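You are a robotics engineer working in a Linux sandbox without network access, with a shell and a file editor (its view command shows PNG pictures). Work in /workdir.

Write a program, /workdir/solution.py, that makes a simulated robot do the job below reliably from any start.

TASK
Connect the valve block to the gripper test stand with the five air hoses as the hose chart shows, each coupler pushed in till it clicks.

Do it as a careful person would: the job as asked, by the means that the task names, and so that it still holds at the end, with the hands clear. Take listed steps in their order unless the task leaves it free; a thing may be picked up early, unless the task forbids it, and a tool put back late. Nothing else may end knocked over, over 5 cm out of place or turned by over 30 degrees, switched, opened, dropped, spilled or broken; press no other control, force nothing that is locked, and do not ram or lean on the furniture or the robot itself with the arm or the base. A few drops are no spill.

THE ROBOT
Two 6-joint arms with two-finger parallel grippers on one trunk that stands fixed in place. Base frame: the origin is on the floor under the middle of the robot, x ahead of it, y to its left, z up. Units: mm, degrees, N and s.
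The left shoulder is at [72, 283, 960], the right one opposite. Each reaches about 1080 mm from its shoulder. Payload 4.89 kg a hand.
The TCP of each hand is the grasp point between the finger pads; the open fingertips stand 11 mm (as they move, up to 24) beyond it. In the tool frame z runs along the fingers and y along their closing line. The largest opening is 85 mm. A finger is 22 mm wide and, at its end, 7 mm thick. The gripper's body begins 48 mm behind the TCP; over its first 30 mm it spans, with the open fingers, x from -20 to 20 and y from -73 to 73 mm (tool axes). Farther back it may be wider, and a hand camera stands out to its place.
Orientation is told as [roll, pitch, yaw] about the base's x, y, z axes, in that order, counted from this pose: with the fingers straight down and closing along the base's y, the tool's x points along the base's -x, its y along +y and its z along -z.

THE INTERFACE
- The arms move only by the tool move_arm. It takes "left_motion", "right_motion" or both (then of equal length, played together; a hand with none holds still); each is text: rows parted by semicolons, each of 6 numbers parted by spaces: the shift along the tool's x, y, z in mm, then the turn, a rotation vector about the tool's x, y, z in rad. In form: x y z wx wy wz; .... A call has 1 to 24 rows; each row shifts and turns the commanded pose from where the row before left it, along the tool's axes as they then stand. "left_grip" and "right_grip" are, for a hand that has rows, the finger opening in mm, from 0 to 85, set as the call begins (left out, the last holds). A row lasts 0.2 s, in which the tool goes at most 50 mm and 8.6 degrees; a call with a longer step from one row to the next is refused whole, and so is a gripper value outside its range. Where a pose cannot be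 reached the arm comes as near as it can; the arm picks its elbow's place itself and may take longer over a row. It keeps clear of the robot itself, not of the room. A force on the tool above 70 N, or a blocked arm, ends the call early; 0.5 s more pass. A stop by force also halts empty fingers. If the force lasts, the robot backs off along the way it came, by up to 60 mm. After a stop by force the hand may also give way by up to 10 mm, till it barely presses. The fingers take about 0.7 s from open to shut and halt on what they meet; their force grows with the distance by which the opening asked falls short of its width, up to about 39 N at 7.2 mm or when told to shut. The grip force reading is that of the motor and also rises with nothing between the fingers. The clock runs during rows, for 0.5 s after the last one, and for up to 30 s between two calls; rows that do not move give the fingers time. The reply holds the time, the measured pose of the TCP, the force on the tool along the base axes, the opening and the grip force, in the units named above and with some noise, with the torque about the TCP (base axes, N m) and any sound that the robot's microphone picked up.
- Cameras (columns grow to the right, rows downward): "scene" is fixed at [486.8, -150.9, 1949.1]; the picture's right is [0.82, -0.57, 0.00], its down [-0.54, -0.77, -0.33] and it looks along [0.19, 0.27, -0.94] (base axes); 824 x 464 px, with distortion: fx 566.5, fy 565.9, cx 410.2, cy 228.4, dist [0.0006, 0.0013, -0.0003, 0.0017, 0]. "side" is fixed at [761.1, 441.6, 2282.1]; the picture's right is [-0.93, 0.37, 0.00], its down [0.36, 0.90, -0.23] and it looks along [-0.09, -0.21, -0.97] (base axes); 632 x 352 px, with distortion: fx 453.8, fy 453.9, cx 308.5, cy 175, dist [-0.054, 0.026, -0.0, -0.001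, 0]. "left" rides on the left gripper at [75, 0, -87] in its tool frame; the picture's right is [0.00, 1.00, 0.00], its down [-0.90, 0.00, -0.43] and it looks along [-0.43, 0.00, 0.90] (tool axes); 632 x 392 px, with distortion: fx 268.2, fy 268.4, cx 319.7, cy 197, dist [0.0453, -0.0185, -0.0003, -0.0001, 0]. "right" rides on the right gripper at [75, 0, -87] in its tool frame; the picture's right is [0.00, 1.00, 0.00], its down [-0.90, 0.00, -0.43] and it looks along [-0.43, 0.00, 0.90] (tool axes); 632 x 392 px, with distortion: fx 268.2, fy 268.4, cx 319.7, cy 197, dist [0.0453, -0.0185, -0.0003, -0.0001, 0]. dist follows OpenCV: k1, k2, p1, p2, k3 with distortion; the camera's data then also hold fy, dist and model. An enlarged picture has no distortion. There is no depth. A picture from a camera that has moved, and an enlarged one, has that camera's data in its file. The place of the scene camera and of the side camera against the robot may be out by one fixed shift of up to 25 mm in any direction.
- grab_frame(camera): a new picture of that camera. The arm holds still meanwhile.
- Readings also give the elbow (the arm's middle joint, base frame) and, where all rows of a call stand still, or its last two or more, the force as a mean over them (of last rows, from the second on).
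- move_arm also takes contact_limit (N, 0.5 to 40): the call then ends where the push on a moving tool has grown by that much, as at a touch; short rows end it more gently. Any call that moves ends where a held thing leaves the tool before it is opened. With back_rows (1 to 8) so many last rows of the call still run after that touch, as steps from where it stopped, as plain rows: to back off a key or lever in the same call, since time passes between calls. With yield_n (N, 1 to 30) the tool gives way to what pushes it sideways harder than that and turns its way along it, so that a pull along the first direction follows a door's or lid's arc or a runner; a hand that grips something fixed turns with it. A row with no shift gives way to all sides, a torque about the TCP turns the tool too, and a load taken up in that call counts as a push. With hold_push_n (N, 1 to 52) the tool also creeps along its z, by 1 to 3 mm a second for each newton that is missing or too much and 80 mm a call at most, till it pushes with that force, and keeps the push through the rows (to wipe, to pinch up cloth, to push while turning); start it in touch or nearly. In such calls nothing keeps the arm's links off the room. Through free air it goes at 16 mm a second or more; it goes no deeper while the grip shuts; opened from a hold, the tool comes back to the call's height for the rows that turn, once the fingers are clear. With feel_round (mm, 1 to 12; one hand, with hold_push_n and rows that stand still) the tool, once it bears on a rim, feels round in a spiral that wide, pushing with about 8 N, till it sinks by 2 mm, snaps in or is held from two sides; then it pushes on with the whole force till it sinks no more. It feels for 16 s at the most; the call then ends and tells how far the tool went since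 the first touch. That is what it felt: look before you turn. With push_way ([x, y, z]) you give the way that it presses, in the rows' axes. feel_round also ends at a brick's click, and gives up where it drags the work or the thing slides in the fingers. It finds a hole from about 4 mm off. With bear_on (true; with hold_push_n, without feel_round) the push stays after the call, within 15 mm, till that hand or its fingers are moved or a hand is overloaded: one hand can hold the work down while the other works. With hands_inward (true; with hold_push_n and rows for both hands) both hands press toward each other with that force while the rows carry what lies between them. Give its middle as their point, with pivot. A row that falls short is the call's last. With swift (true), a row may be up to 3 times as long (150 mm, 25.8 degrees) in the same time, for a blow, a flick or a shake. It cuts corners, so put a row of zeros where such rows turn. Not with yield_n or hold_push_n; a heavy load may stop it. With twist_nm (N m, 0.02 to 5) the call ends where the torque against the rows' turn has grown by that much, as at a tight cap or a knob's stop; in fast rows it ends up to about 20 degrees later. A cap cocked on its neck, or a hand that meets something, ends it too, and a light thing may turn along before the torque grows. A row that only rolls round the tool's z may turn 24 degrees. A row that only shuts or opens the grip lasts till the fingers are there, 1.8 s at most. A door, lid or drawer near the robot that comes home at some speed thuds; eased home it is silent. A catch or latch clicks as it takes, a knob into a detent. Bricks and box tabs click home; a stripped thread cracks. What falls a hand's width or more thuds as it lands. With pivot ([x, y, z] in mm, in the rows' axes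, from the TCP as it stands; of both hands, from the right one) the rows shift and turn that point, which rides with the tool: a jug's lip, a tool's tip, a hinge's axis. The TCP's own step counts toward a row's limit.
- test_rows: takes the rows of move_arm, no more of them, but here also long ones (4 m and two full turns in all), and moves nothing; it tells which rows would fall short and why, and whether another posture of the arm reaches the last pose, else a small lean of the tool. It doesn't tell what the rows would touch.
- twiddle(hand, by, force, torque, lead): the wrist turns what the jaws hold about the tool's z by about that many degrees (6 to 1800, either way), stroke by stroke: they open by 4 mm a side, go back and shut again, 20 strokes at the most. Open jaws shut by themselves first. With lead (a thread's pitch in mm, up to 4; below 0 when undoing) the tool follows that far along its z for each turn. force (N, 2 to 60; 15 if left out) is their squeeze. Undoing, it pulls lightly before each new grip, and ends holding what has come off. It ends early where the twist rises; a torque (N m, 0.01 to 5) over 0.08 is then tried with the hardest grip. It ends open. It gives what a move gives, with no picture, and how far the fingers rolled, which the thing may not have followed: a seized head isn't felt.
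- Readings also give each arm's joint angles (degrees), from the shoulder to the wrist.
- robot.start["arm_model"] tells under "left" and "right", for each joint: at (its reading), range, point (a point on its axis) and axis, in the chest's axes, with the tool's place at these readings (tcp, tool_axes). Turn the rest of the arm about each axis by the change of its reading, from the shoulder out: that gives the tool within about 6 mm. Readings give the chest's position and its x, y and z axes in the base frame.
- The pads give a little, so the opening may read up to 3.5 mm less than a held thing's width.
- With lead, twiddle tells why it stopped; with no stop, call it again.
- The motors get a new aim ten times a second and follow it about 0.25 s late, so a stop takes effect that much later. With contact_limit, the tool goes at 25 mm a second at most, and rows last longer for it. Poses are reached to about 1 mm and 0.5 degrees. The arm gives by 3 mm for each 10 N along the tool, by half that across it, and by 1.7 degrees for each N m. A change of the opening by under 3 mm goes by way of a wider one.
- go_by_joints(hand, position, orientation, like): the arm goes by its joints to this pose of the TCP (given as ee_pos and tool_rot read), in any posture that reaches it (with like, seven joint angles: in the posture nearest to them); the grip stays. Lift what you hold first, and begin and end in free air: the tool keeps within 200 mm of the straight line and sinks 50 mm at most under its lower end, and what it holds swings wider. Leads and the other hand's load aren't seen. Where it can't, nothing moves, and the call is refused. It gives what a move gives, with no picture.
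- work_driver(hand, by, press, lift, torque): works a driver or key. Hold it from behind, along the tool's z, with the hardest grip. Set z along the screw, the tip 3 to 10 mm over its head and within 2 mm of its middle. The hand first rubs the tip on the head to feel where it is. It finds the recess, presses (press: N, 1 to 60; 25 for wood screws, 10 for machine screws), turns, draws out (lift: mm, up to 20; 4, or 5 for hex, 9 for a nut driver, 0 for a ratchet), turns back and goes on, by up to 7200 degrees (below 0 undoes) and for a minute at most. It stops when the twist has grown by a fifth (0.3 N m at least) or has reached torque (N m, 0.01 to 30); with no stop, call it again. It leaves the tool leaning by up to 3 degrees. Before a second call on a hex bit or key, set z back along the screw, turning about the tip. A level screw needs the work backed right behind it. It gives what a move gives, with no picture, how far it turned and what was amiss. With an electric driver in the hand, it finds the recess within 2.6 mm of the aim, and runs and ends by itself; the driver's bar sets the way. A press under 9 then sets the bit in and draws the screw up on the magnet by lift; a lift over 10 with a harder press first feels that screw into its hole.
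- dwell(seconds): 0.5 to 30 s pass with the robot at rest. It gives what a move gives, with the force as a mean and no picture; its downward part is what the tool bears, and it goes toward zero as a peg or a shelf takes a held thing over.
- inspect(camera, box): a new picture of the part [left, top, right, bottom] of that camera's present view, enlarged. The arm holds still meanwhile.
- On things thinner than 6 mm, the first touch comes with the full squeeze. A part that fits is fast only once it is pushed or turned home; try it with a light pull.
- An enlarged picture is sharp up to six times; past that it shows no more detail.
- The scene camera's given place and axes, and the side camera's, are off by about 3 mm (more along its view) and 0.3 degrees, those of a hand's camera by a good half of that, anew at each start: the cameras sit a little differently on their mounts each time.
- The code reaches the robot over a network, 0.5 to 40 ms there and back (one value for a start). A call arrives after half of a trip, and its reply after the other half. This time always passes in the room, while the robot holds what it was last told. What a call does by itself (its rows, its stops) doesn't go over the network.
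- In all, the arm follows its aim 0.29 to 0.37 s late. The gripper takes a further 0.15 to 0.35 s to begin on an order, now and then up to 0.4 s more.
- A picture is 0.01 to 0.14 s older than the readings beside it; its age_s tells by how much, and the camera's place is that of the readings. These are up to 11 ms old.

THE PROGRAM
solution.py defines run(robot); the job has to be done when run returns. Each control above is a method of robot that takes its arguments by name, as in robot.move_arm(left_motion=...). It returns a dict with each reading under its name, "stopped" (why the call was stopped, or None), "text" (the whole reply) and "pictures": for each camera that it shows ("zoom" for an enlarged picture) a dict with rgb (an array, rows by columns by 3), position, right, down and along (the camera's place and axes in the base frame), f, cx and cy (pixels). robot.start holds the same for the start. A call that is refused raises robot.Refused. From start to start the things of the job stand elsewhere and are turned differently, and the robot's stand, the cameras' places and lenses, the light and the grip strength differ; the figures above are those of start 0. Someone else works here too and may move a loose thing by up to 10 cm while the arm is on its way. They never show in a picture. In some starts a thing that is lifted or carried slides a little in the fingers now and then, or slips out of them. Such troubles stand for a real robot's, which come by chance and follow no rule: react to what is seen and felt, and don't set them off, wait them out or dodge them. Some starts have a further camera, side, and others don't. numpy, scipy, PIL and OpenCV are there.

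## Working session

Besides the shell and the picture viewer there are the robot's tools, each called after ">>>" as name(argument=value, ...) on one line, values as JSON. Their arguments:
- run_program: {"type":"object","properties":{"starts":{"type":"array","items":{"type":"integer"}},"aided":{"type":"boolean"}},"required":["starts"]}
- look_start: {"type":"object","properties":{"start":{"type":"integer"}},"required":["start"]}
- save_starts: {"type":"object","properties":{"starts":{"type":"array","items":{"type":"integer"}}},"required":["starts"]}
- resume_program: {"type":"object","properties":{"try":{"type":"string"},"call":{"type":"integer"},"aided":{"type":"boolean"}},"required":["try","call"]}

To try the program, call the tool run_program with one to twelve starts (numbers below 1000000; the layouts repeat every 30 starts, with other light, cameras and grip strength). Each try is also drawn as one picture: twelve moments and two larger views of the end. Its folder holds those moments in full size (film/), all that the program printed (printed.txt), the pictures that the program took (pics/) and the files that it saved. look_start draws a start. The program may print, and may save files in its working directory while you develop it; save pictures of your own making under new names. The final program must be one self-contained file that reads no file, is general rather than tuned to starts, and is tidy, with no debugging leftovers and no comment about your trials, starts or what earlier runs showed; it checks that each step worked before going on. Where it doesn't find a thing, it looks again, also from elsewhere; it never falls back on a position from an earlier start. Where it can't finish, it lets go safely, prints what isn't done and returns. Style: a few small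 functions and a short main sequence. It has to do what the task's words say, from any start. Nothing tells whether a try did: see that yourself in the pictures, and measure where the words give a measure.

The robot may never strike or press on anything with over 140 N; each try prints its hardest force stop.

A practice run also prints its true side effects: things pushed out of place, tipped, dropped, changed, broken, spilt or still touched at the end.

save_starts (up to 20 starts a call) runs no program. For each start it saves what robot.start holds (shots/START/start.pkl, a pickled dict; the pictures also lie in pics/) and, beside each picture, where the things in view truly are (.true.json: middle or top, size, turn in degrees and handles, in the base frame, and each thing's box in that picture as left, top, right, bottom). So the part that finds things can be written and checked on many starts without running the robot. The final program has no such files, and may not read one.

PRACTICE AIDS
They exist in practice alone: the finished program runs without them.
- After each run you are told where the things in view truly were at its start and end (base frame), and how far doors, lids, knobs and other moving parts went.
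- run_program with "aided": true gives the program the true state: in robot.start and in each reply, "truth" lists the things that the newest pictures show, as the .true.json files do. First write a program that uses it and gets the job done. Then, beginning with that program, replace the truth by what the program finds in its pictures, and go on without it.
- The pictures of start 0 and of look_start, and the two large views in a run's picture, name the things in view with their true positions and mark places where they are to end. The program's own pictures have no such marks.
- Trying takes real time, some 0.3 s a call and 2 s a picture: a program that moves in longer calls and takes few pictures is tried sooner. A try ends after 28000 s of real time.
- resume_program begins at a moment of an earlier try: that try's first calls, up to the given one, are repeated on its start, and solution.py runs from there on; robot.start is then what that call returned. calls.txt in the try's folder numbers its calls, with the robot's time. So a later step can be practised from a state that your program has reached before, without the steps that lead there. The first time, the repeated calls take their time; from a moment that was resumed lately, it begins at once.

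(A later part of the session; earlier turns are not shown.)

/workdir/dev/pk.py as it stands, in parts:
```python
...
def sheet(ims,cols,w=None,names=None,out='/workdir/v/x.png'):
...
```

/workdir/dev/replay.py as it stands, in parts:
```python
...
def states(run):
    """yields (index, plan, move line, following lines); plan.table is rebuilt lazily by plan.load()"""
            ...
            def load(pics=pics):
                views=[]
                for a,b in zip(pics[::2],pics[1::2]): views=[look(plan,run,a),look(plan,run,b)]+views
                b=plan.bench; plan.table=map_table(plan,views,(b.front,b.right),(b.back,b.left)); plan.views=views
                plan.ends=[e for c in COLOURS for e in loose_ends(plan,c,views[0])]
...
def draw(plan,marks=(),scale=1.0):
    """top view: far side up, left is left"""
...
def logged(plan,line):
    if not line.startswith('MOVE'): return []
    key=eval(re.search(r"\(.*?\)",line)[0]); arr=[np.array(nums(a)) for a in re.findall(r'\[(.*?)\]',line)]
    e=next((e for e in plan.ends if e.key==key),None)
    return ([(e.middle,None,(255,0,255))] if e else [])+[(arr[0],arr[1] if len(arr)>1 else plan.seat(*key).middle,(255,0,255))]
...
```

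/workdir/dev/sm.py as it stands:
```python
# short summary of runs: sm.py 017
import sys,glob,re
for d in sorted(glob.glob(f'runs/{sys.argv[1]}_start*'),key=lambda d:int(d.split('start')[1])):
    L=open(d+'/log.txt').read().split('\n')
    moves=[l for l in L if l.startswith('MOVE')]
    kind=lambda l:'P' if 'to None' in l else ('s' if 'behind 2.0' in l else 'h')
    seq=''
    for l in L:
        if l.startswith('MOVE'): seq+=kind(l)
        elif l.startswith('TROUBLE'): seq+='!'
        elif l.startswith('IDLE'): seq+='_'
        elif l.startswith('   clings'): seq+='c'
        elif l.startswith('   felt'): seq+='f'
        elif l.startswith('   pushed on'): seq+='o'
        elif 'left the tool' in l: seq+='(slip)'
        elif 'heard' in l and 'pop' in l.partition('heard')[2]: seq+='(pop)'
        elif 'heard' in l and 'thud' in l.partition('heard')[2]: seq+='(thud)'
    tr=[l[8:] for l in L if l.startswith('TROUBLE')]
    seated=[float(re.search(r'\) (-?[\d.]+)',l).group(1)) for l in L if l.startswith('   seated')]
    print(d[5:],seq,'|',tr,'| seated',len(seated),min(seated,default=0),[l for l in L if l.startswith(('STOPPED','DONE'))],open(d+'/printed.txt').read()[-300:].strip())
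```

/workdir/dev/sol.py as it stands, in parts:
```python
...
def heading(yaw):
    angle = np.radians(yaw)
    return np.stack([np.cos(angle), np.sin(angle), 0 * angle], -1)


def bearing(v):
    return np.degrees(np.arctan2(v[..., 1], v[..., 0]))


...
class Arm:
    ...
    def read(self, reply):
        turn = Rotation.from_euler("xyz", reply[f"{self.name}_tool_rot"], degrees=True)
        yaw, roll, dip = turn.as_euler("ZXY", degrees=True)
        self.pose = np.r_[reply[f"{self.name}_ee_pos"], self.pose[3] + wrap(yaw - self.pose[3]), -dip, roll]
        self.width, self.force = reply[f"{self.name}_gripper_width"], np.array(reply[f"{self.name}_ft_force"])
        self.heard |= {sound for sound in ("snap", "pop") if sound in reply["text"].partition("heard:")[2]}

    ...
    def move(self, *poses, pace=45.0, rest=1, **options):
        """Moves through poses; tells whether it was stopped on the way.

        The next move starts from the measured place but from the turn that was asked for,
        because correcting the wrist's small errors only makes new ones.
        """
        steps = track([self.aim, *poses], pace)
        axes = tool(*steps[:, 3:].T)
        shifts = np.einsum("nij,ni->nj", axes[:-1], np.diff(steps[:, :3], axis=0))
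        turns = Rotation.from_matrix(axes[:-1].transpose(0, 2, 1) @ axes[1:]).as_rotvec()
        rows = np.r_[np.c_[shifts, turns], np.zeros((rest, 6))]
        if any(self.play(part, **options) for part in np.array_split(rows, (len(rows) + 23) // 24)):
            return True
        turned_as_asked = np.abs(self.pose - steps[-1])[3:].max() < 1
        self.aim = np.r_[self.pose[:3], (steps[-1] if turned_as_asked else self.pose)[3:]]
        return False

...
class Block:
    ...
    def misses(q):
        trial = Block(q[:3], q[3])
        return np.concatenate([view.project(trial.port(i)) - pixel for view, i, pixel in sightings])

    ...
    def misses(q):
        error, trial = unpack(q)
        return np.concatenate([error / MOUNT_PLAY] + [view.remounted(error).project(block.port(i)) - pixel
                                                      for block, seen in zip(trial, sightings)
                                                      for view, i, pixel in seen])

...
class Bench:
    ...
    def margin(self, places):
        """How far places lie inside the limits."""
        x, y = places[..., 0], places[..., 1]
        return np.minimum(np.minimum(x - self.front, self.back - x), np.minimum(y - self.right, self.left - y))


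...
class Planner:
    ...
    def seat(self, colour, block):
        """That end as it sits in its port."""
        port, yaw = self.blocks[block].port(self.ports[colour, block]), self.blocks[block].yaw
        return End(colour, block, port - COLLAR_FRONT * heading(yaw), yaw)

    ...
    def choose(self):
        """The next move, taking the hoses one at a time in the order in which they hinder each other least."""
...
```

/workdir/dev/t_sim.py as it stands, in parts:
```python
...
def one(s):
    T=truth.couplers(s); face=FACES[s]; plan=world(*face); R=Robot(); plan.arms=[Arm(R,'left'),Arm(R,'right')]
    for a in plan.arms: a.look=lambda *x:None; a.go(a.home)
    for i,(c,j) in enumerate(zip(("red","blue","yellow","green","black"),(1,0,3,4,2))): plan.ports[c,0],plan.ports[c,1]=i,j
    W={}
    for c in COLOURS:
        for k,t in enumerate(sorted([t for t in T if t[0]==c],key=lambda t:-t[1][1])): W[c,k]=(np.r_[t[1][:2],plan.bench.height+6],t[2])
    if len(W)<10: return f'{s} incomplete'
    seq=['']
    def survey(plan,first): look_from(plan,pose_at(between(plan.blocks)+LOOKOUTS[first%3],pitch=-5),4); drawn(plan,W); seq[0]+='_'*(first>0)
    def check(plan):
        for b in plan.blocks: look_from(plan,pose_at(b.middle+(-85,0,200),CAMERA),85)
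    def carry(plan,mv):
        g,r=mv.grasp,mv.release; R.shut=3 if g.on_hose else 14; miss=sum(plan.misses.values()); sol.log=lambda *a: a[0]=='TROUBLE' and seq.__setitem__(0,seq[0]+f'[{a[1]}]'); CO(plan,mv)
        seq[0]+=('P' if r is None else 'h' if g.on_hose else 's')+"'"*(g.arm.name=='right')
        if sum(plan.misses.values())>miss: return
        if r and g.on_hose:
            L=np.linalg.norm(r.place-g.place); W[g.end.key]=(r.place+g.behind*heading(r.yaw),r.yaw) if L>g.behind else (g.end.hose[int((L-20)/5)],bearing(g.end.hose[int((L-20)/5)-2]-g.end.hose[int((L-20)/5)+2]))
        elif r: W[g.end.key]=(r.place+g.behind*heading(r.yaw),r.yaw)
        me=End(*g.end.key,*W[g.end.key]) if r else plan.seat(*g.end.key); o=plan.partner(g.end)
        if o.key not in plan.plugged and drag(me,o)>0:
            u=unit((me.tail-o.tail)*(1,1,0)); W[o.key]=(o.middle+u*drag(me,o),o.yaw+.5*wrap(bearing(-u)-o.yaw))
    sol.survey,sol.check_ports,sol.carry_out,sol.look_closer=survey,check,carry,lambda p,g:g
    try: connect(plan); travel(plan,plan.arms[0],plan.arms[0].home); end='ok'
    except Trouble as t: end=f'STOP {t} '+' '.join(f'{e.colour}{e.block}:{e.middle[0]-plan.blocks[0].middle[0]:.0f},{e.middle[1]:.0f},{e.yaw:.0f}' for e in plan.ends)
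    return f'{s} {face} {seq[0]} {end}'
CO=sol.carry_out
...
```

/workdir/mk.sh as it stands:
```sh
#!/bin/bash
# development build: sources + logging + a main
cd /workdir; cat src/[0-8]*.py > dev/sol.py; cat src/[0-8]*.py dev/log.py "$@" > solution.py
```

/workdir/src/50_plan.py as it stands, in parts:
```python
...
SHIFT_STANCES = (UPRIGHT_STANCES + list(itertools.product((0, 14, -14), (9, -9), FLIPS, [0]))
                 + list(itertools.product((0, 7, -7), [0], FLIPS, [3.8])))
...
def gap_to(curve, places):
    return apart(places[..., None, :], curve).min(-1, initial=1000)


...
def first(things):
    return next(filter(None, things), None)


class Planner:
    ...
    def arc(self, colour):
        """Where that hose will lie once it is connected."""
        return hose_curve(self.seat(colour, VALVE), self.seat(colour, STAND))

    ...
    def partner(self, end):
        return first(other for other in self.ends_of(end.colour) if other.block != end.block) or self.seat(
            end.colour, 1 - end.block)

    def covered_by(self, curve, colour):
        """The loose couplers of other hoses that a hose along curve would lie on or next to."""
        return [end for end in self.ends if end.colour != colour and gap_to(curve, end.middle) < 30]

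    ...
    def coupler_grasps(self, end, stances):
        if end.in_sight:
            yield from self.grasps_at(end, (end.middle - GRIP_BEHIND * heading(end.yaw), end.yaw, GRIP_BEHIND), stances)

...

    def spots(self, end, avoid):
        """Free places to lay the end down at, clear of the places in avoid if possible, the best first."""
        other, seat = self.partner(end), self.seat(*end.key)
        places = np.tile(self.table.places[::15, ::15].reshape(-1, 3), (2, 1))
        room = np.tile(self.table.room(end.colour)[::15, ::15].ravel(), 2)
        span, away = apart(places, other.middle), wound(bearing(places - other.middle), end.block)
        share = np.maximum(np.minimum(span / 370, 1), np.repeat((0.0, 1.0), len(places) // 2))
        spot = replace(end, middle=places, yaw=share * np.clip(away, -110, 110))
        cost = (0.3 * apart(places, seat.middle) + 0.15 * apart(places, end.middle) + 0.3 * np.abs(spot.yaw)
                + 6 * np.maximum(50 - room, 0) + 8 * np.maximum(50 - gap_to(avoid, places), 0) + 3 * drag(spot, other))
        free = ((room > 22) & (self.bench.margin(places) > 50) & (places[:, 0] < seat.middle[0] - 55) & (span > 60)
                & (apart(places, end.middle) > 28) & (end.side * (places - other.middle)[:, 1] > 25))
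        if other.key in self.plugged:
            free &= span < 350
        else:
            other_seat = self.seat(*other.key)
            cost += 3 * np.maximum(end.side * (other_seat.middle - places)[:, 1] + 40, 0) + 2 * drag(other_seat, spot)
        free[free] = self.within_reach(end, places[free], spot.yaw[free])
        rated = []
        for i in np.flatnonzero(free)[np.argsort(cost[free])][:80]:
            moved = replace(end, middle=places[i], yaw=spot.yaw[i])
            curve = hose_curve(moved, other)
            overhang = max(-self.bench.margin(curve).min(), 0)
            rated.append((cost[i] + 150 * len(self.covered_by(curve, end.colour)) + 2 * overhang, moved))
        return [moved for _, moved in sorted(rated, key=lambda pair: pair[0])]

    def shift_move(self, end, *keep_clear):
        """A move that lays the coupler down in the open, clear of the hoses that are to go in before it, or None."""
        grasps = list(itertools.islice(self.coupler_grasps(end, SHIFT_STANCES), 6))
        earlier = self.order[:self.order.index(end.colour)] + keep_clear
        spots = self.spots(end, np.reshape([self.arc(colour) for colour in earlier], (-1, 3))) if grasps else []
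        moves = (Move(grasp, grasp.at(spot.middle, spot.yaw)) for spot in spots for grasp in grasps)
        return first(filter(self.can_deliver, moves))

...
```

```bash
cd /workdir && python - <<'EOF'
def sub(f,a,b):
    s=open(f).read(); assert s.count(a)==1,(f,a,s.count(a)); open(f,'w').write(s.replace(a,b))
f='dev/t_sim.py'
sub(f,"miss=sum(plan.misses.values()); ","")
sub(f,"; CO(plan,mv)","; ok=CO(plan,mv)")
sub(f,"""'h' if g.on_hose else 's')+"'"*(g.arm.name=='right')""","""'h' if g.on_hose else 'r' if g.raised else 's')+"'"*(g.arm.name=='right')+'*'*plan.crowding""")
sub(f,"""        seq[0]+=('P'""","""        seq[0]+=f' {g.end.colour[:1].upper() if g.end.colour!="black" else "K"}'*(g.end.colour!=last[0]); last[0]=g.end.colour
        seq[0]+=str(g.end.block)+('P'""")
sub(f,"seq=['']","seq=['']; last=[None]")
sub(f,"if sum(plan.misses.values())>miss: return","if not ok: return False")
s=open(f).read(); i=s.index("            L=np.linalg.norm(r.place"); j=s.index("        elif r: W")
s=s[:i]+"            y=bearing(g.end.middle-r.place); W[g.end.key]=(r.place+g.behind*heading(y),y)\n"+s[j:]
s=s.replace("    sol.survey,sol.check","        return True\n    sol.survey,sol.check")
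open(f,'w').write(s)
EOF
cat > dev/all_sim.sh <<'EOF'
cd /workdir; (python dev/t_sim.py $(seq 0 2 29) > /tmp/a.txt 2>&1 & python dev/t_sim.py $(seq 1 2 29) > /tmp/b.txt 2>&1; wait); sort -n /tmp/a.txt /tmp/b.txt | cut -c1-330
EOF
bash dev/all_sim.sh
```

```text
0 (100, 0)  B0s1s K0P1P R1s0P1P B0P1P Y0h'0h0s1h1P'0P G1h1s0P1P ok 42
1 (100, 50)  B0s K0P1P R0P1P B1P0P Y0s1h0r1P0P G1s0s0P1P ok 18
2 (50, 50)  B0s K0P1P R0P1P B1P0P Y0s1P0P G1s0P1P ok 10
3 (100, 0)  B0s K0P1P R0P1P B1P'0P Y0s1s0P1P G1s0P1P ok 14
4 (100, 0)  B0s' K0P1P R0P1P B1P'0P Y0s1s0P1P G1s0P1P ok 12
5 (100, 0)  R0P1P B0s K0P1P B1P0P Y0s1P0P G1s0P1P ok 11
6 (50, 50)  B0s R0P1P K0P1P B0P1P Y0s1h0h1P0P G1s0P1P ok 20
7 (100, 100)  R0P1P B0s K0P1P B1P0P Y0s1P0P G1s0P1P ok 12
8 (100, 0)  B0s K0P1P R0P1P Y0s1s0P1P' B1P0P G1h1s0P1P ok 14
9 (100, 0)  B0r1h' K0P1P R0P1P B1P0P Y0s1s'0P1P G1s0h0P1P ok 20
10 (50, 0)  B0s K0P1P R0P1P Y0s1P0P B1P0P G1h1s0s0P1P ok 16
11 (100, 100)  B0s K0P1P R0P1P B1P0P Y0s1P0P G1s0P1P ok 11
12 (100, 0)  B0s K0P1P G1s R0P1P B1P0P G0P1P Y0s1h1P0P ok 17
13 (100, 50)  B1s K0P1P B0s R0P1P B0P1P Y0s1s0P1P G1s0h0P1P ok 18
14 (100, 0)  R1s B1s' K0P1P B0s R0P1P B1P0P Y0s1P0P G1s0s0P1P ok 15
15 (100, 0)  K0P1P R0h0P1P B0s1P0P Y0h0s1h1P0P G1s0s0P1P ok 27
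16 (50, 0)  R1s B0s K0P1P R0P1P B1P0P G1s0P1P Y0s1h1P0P ok 16
17 (0, 0)  B0s K1s0P1P R0P1P B1P0P Y0s1P0P G1s0P1P ok 12
18 (100, 100)  K0P1P R0P1P B0s1P0P G1s0P1P Y0s1h1P0P ok 14
19 (0, 100)  B0s K0P1P R0P1P B1P0P Y0s1s0P1P G1s0s0P1P ok 14
20 (100, 0)  B1s K0P1r1P B0s R0P1P B1P0P Y0s1h1P0P G1s0P1P ok 17
21 (50, 0)  B0s K0P1P R0P1P B1P0P Y0s1h0r1P0P G1s0P1P ok 15
22 (100, 0)  R0s K1r' B0P1P K0P1P R0P1P Y0s1h1P0P G1s0P1P ok 15
23 (100, 0)  K0P1P R0s B0P1P R0P1P Y0s1s0P1P' G1s0P1P ok 12
24 (100, 0)  R0P1P B0s K0P1P B1P0P Y0s1P0P G1h1s0s0P1P ok 16
25 (100, 50)  B0s1s K0P1P R0P1P B0P1P Y0h0s1h1P0P G1s0s0P1P ok 23
26 (100, 0)  B1s K0s R0P1P K1h B0P1P K0P1r'1P Y0s1s0P1P' G1s0P1P ok 13
27 (100, 0)  B1s' K0P1P R0P1P B0r1P0P Y1P0P G1s0P1P ok 10
28 (100, 100)  B0s K0P1P B1s R0P1P B0P1P Y0s1P0P G1s0P1P ok 10
29 (0, 100)  R0s K1r B0P1P K0P1P R0P1P Y0s1P0P G1s0P1P ok 11
```

```bash
cd /workdir && cat > dev/rechoose.py <<'EOF'
# rechoose.py cols width run:k,k  -- the present planner's choice (cyan) against the logged one (magenta)
import sys; sys.path.insert(0,'dev')
from replay import *
ims,names=[],[]
for spec in sys.argv[3:]:
    run,ks=spec.split(':'); ks=[int(k) for k in ks.split(',')]
    for k,plan,line,rest in states(run):
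        if k in ks:
            plan.load(); t=time.time(); plan.crowding=False; m=plan.choose()
            if not m: plan.crowding=True; m=plan.choose()
            marks=logged(plan,line); txt='none'
            if m:
                g,r=m.grasp,m.release; c=(0,170,190); to=r.place if r else plan.seat(*g.end.key).middle
                marks+=[(g.end.middle,None,c),(g.place,to,c)]+([(to,to+30*heading(r.yaw),(0,0,0))] if r else [])
                txt=f"{g.end.key} {g.arm.name} {'P' if not r else 'h' if g.on_hose else 'r' if g.raised else 's'} p{g.pitch} sk{g.skew} h{m.height:.0f} {'CROWD'*plan.crowding}"
            ims.append(draw(plan,marks)); names.append(f'{run[-2:]}:{k} {txt}'); print(names[-1],plan.order,round(time.time()-t,1))
        if k>=max(ks): break
pk.sheet(ims,int(sys.argv[1]),int(sys.argv[2]),names)
EOF
python dev/rechoose.py 3 620 019_start38:0,2,6,8,16 019_start40:0,6,17 019_start44:0,10,12,28 019_start50:0,12 019_start52:0,5 019_start55:0,5
```

```text
38:0 ('blue', 0) left r p0 sk0 h64  ('black', 'red', 'yellow', 'blue', 'green') 0.8
38:2 ('blue', 0) left r p0 sk0 h64  ('black', 'red', 'yellow', 'blue', 'green') 0.4
38:6 ('blue', 1) left r p0 sk0 h64  ('blue', 'yellow', 'green') 0.4
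38:8 ('blue', 1) left r p0 sk0 h64  ('yellow', 'blue', 'green') 0.4
38:16 ('yellow', 0) left s p30 sk0 h64  ('yellow',) 0.4
40:0 ('blue', 0) left s p0 sk0 h64  ('black', 'red', 'blue', 'yellow', 'green') 0.5
40:6 ('blue', 1) left h p0 sk0 h50  ('blue', 'yellow', 'green') 0.5
40:17 ('blue', 1) left r p0 sk0 h64  ('blue', 'green') 0.3
44:0 ('red', 1) left s p0 sk0 h64  ('black', 'red', 'blue', 'yellow', 'green') 0.5
44:10 ('blue', 0) left r p0 sk0 h64  ('blue', 'red', 'yellow', 'green') 0.3
44:12 ('red', 1) left r p0 sk0 h64  ('red', 'yellow', 'green') 0.4
44:28 ('yellow', 0) left r p0 sk0 h64  ('yellow', 'green') 0.2
50:0 ('blue', 1) left s p0 sk0 h64  ('black', 'red', 'blue', 'yellow', 'green') 0.4
50:12 ('green', 1) left h p0 sk0 h8  ('green',) 1.1
52:0 ('blue', 1) right s p0 sk0 h64  ('black', 'red', 'blue', 'yellow', 'green') 0.4
52:5 ('black', 1) left r p0 sk0 h64  ('black', 'blue', 'red', 'yellow', 'green') 0.3
55:0 ('blue', 0) left s p0 sk0 h64  ('black', 'red', 'blue', 'yellow', 'green') 0.4
55:5 ('red', 1) left r p0 sk0 h64  ('black', 'blue', 'red', 'yellow', 'green') 0.3
```

View /workdir/v/x.png

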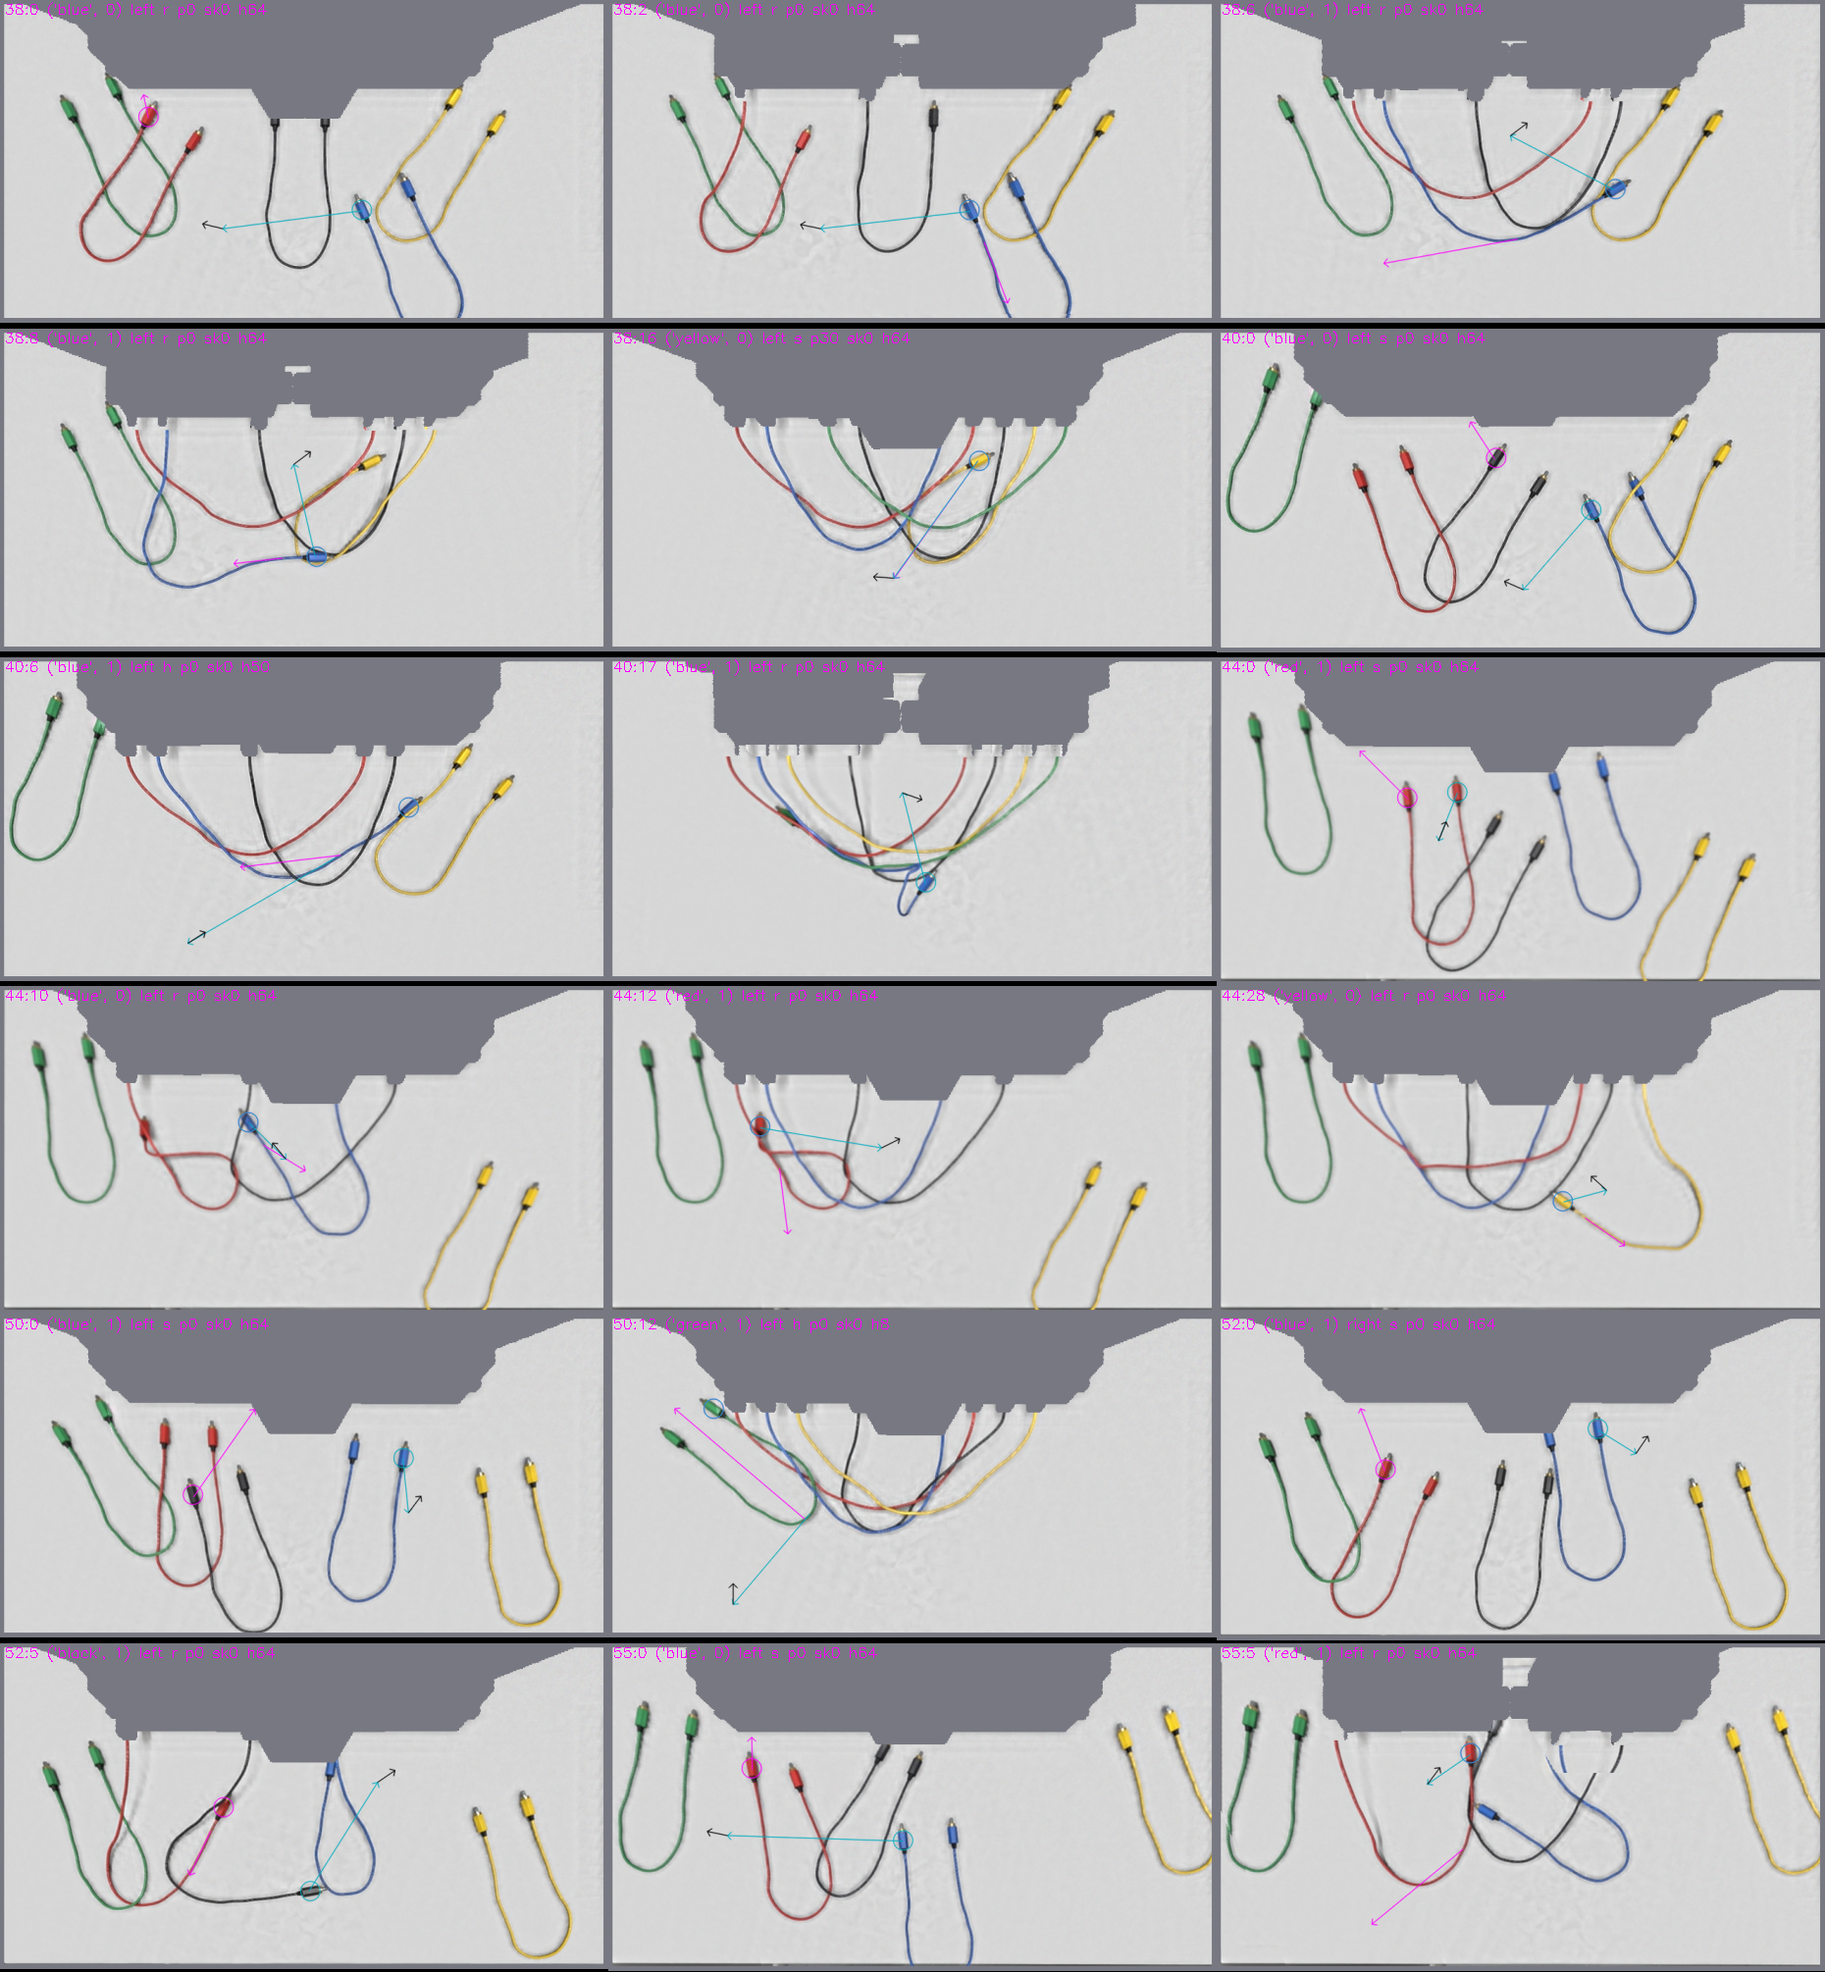

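```bash
cd /workdir && python - <<'EOF'
def sub(f,a,b):
    s=open(f).read(); assert s.count(a)==1,(f,a,s.count(a)); open(f,'w').write(s.replace(a,b))
f='src/50_plan.py'
sub(f,'''    def spots(self, end, avoid):
        """Free places to lay the end down at, clear of the places in avoid if possible, the best first."""
        other, seat = self.partner(end), self.seat(*end.key)
''','''    def spots(self, end, earlier):
        """Free places to lay the end down at, the best first: out of the way of the earlier hoses if possible."""
        other, seat = self.partner(end), self.seat(*end.key)
        avoid = np.reshape([self.arc(colour) for colour in earlier], (-1, 3))
''')
sub(f,'''            overhang = max(-self.bench.margin(curve).min(), 0)
            rated.append((cost[i] + 150 * len(self.covered_by(curve, end.colour)) + 2 * overhang, moved))
''','''            overhang = max(-self.bench.margin(curve).min(), 0)
            crossed = sum(gap_to(e.hose, curve).min() < 7 for e in self.ends if e.colour in earlier)
            rated.append((cost[i] + 150 * len(self.covered_by(curve, end.colour)) + 40 * crossed + 2 * overhang, moved))
''')
sub(f,'''        """A move that lays the coupler down in the open, clear of the hoses that are to go in before it, or None."""
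        grasps = list(itertools.islice(self.coupler_grasps(end, SHIFT_STANCES), 6))
        earlier = self.order[:self.order.index(end.colour)] + keep_clear
        spots = self.spots(end, np.reshape([self.arc(colour) for colour in earlier], (-1, 3))) if grasps else []
''','''        """A move that lays the coupler down in the open, clear of the hoses that go in before it, or None."""
        grasps = list(itertools.islice(self.coupler_grasps(end, SHIFT_STANCES), 6))
        spots = self.spots(end, self.order[:self.order.index(end.colour)] + keep_clear) if grasps else []
''')
f='dev/sm.py'
sub(f,"""    kind=lambda l:'P' if 'to None' in l else ('s' if 'behind 2.0' in l else 'h')
""","""    last=[None]
    def kind(l):
        c,b=re.search(r"'(\\w+)', (\\d)",l).groups(); c='K' if c=='black' else c[0].upper(); pre=' '+c if c!=last[0] else ''; last[0]=c
        return pre+b+('P' if 'to None' in l else 'r' if 'raised 3' in l else 's' if 'behind 2.0' in l else 'h')+"'"*(') right' in l)+'*'*('crowding' in l)
""")
sub(f,"tr=[l[8:] for l in L if l.startswith('TROUBLE')]","import collections; tr=dict(collections.Counter(l[8:] for l in L if l.startswith('TROUBLE')))")
sub(f,"[l for l in L if l.startswith(('STOPPED','DONE'))],open(d+'/printed.txt').read()[-300:].strip())","open(d+'/printed.txt').read()[-300:].strip().replace('All five hoses are connected as the chart shows.','OK'))")
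EOF
./mk.sh && bash dev/all_sim.sh | grep -v " ok " ; cat /tmp/a.txt /tmp/b.txt | wc -l; python dev/rechoose.py 3 620 019_start38:0 019_start55:0 019_start40:0
```

```text
30
38:0 ('blue', 0) left r p0 sk0 h64  ('black', 'red', 'yellow', 'blue', 'green') 0.9
55:0 ('blue', 0) left s p0 sk0 h64  ('black', 'red', 'blue', 'yellow', 'green') 0.5
40:0 ('blue', 0) left s p0 sk0 h64  ('black', 'red', 'blue', 'yellow', 'green') 0.5
```

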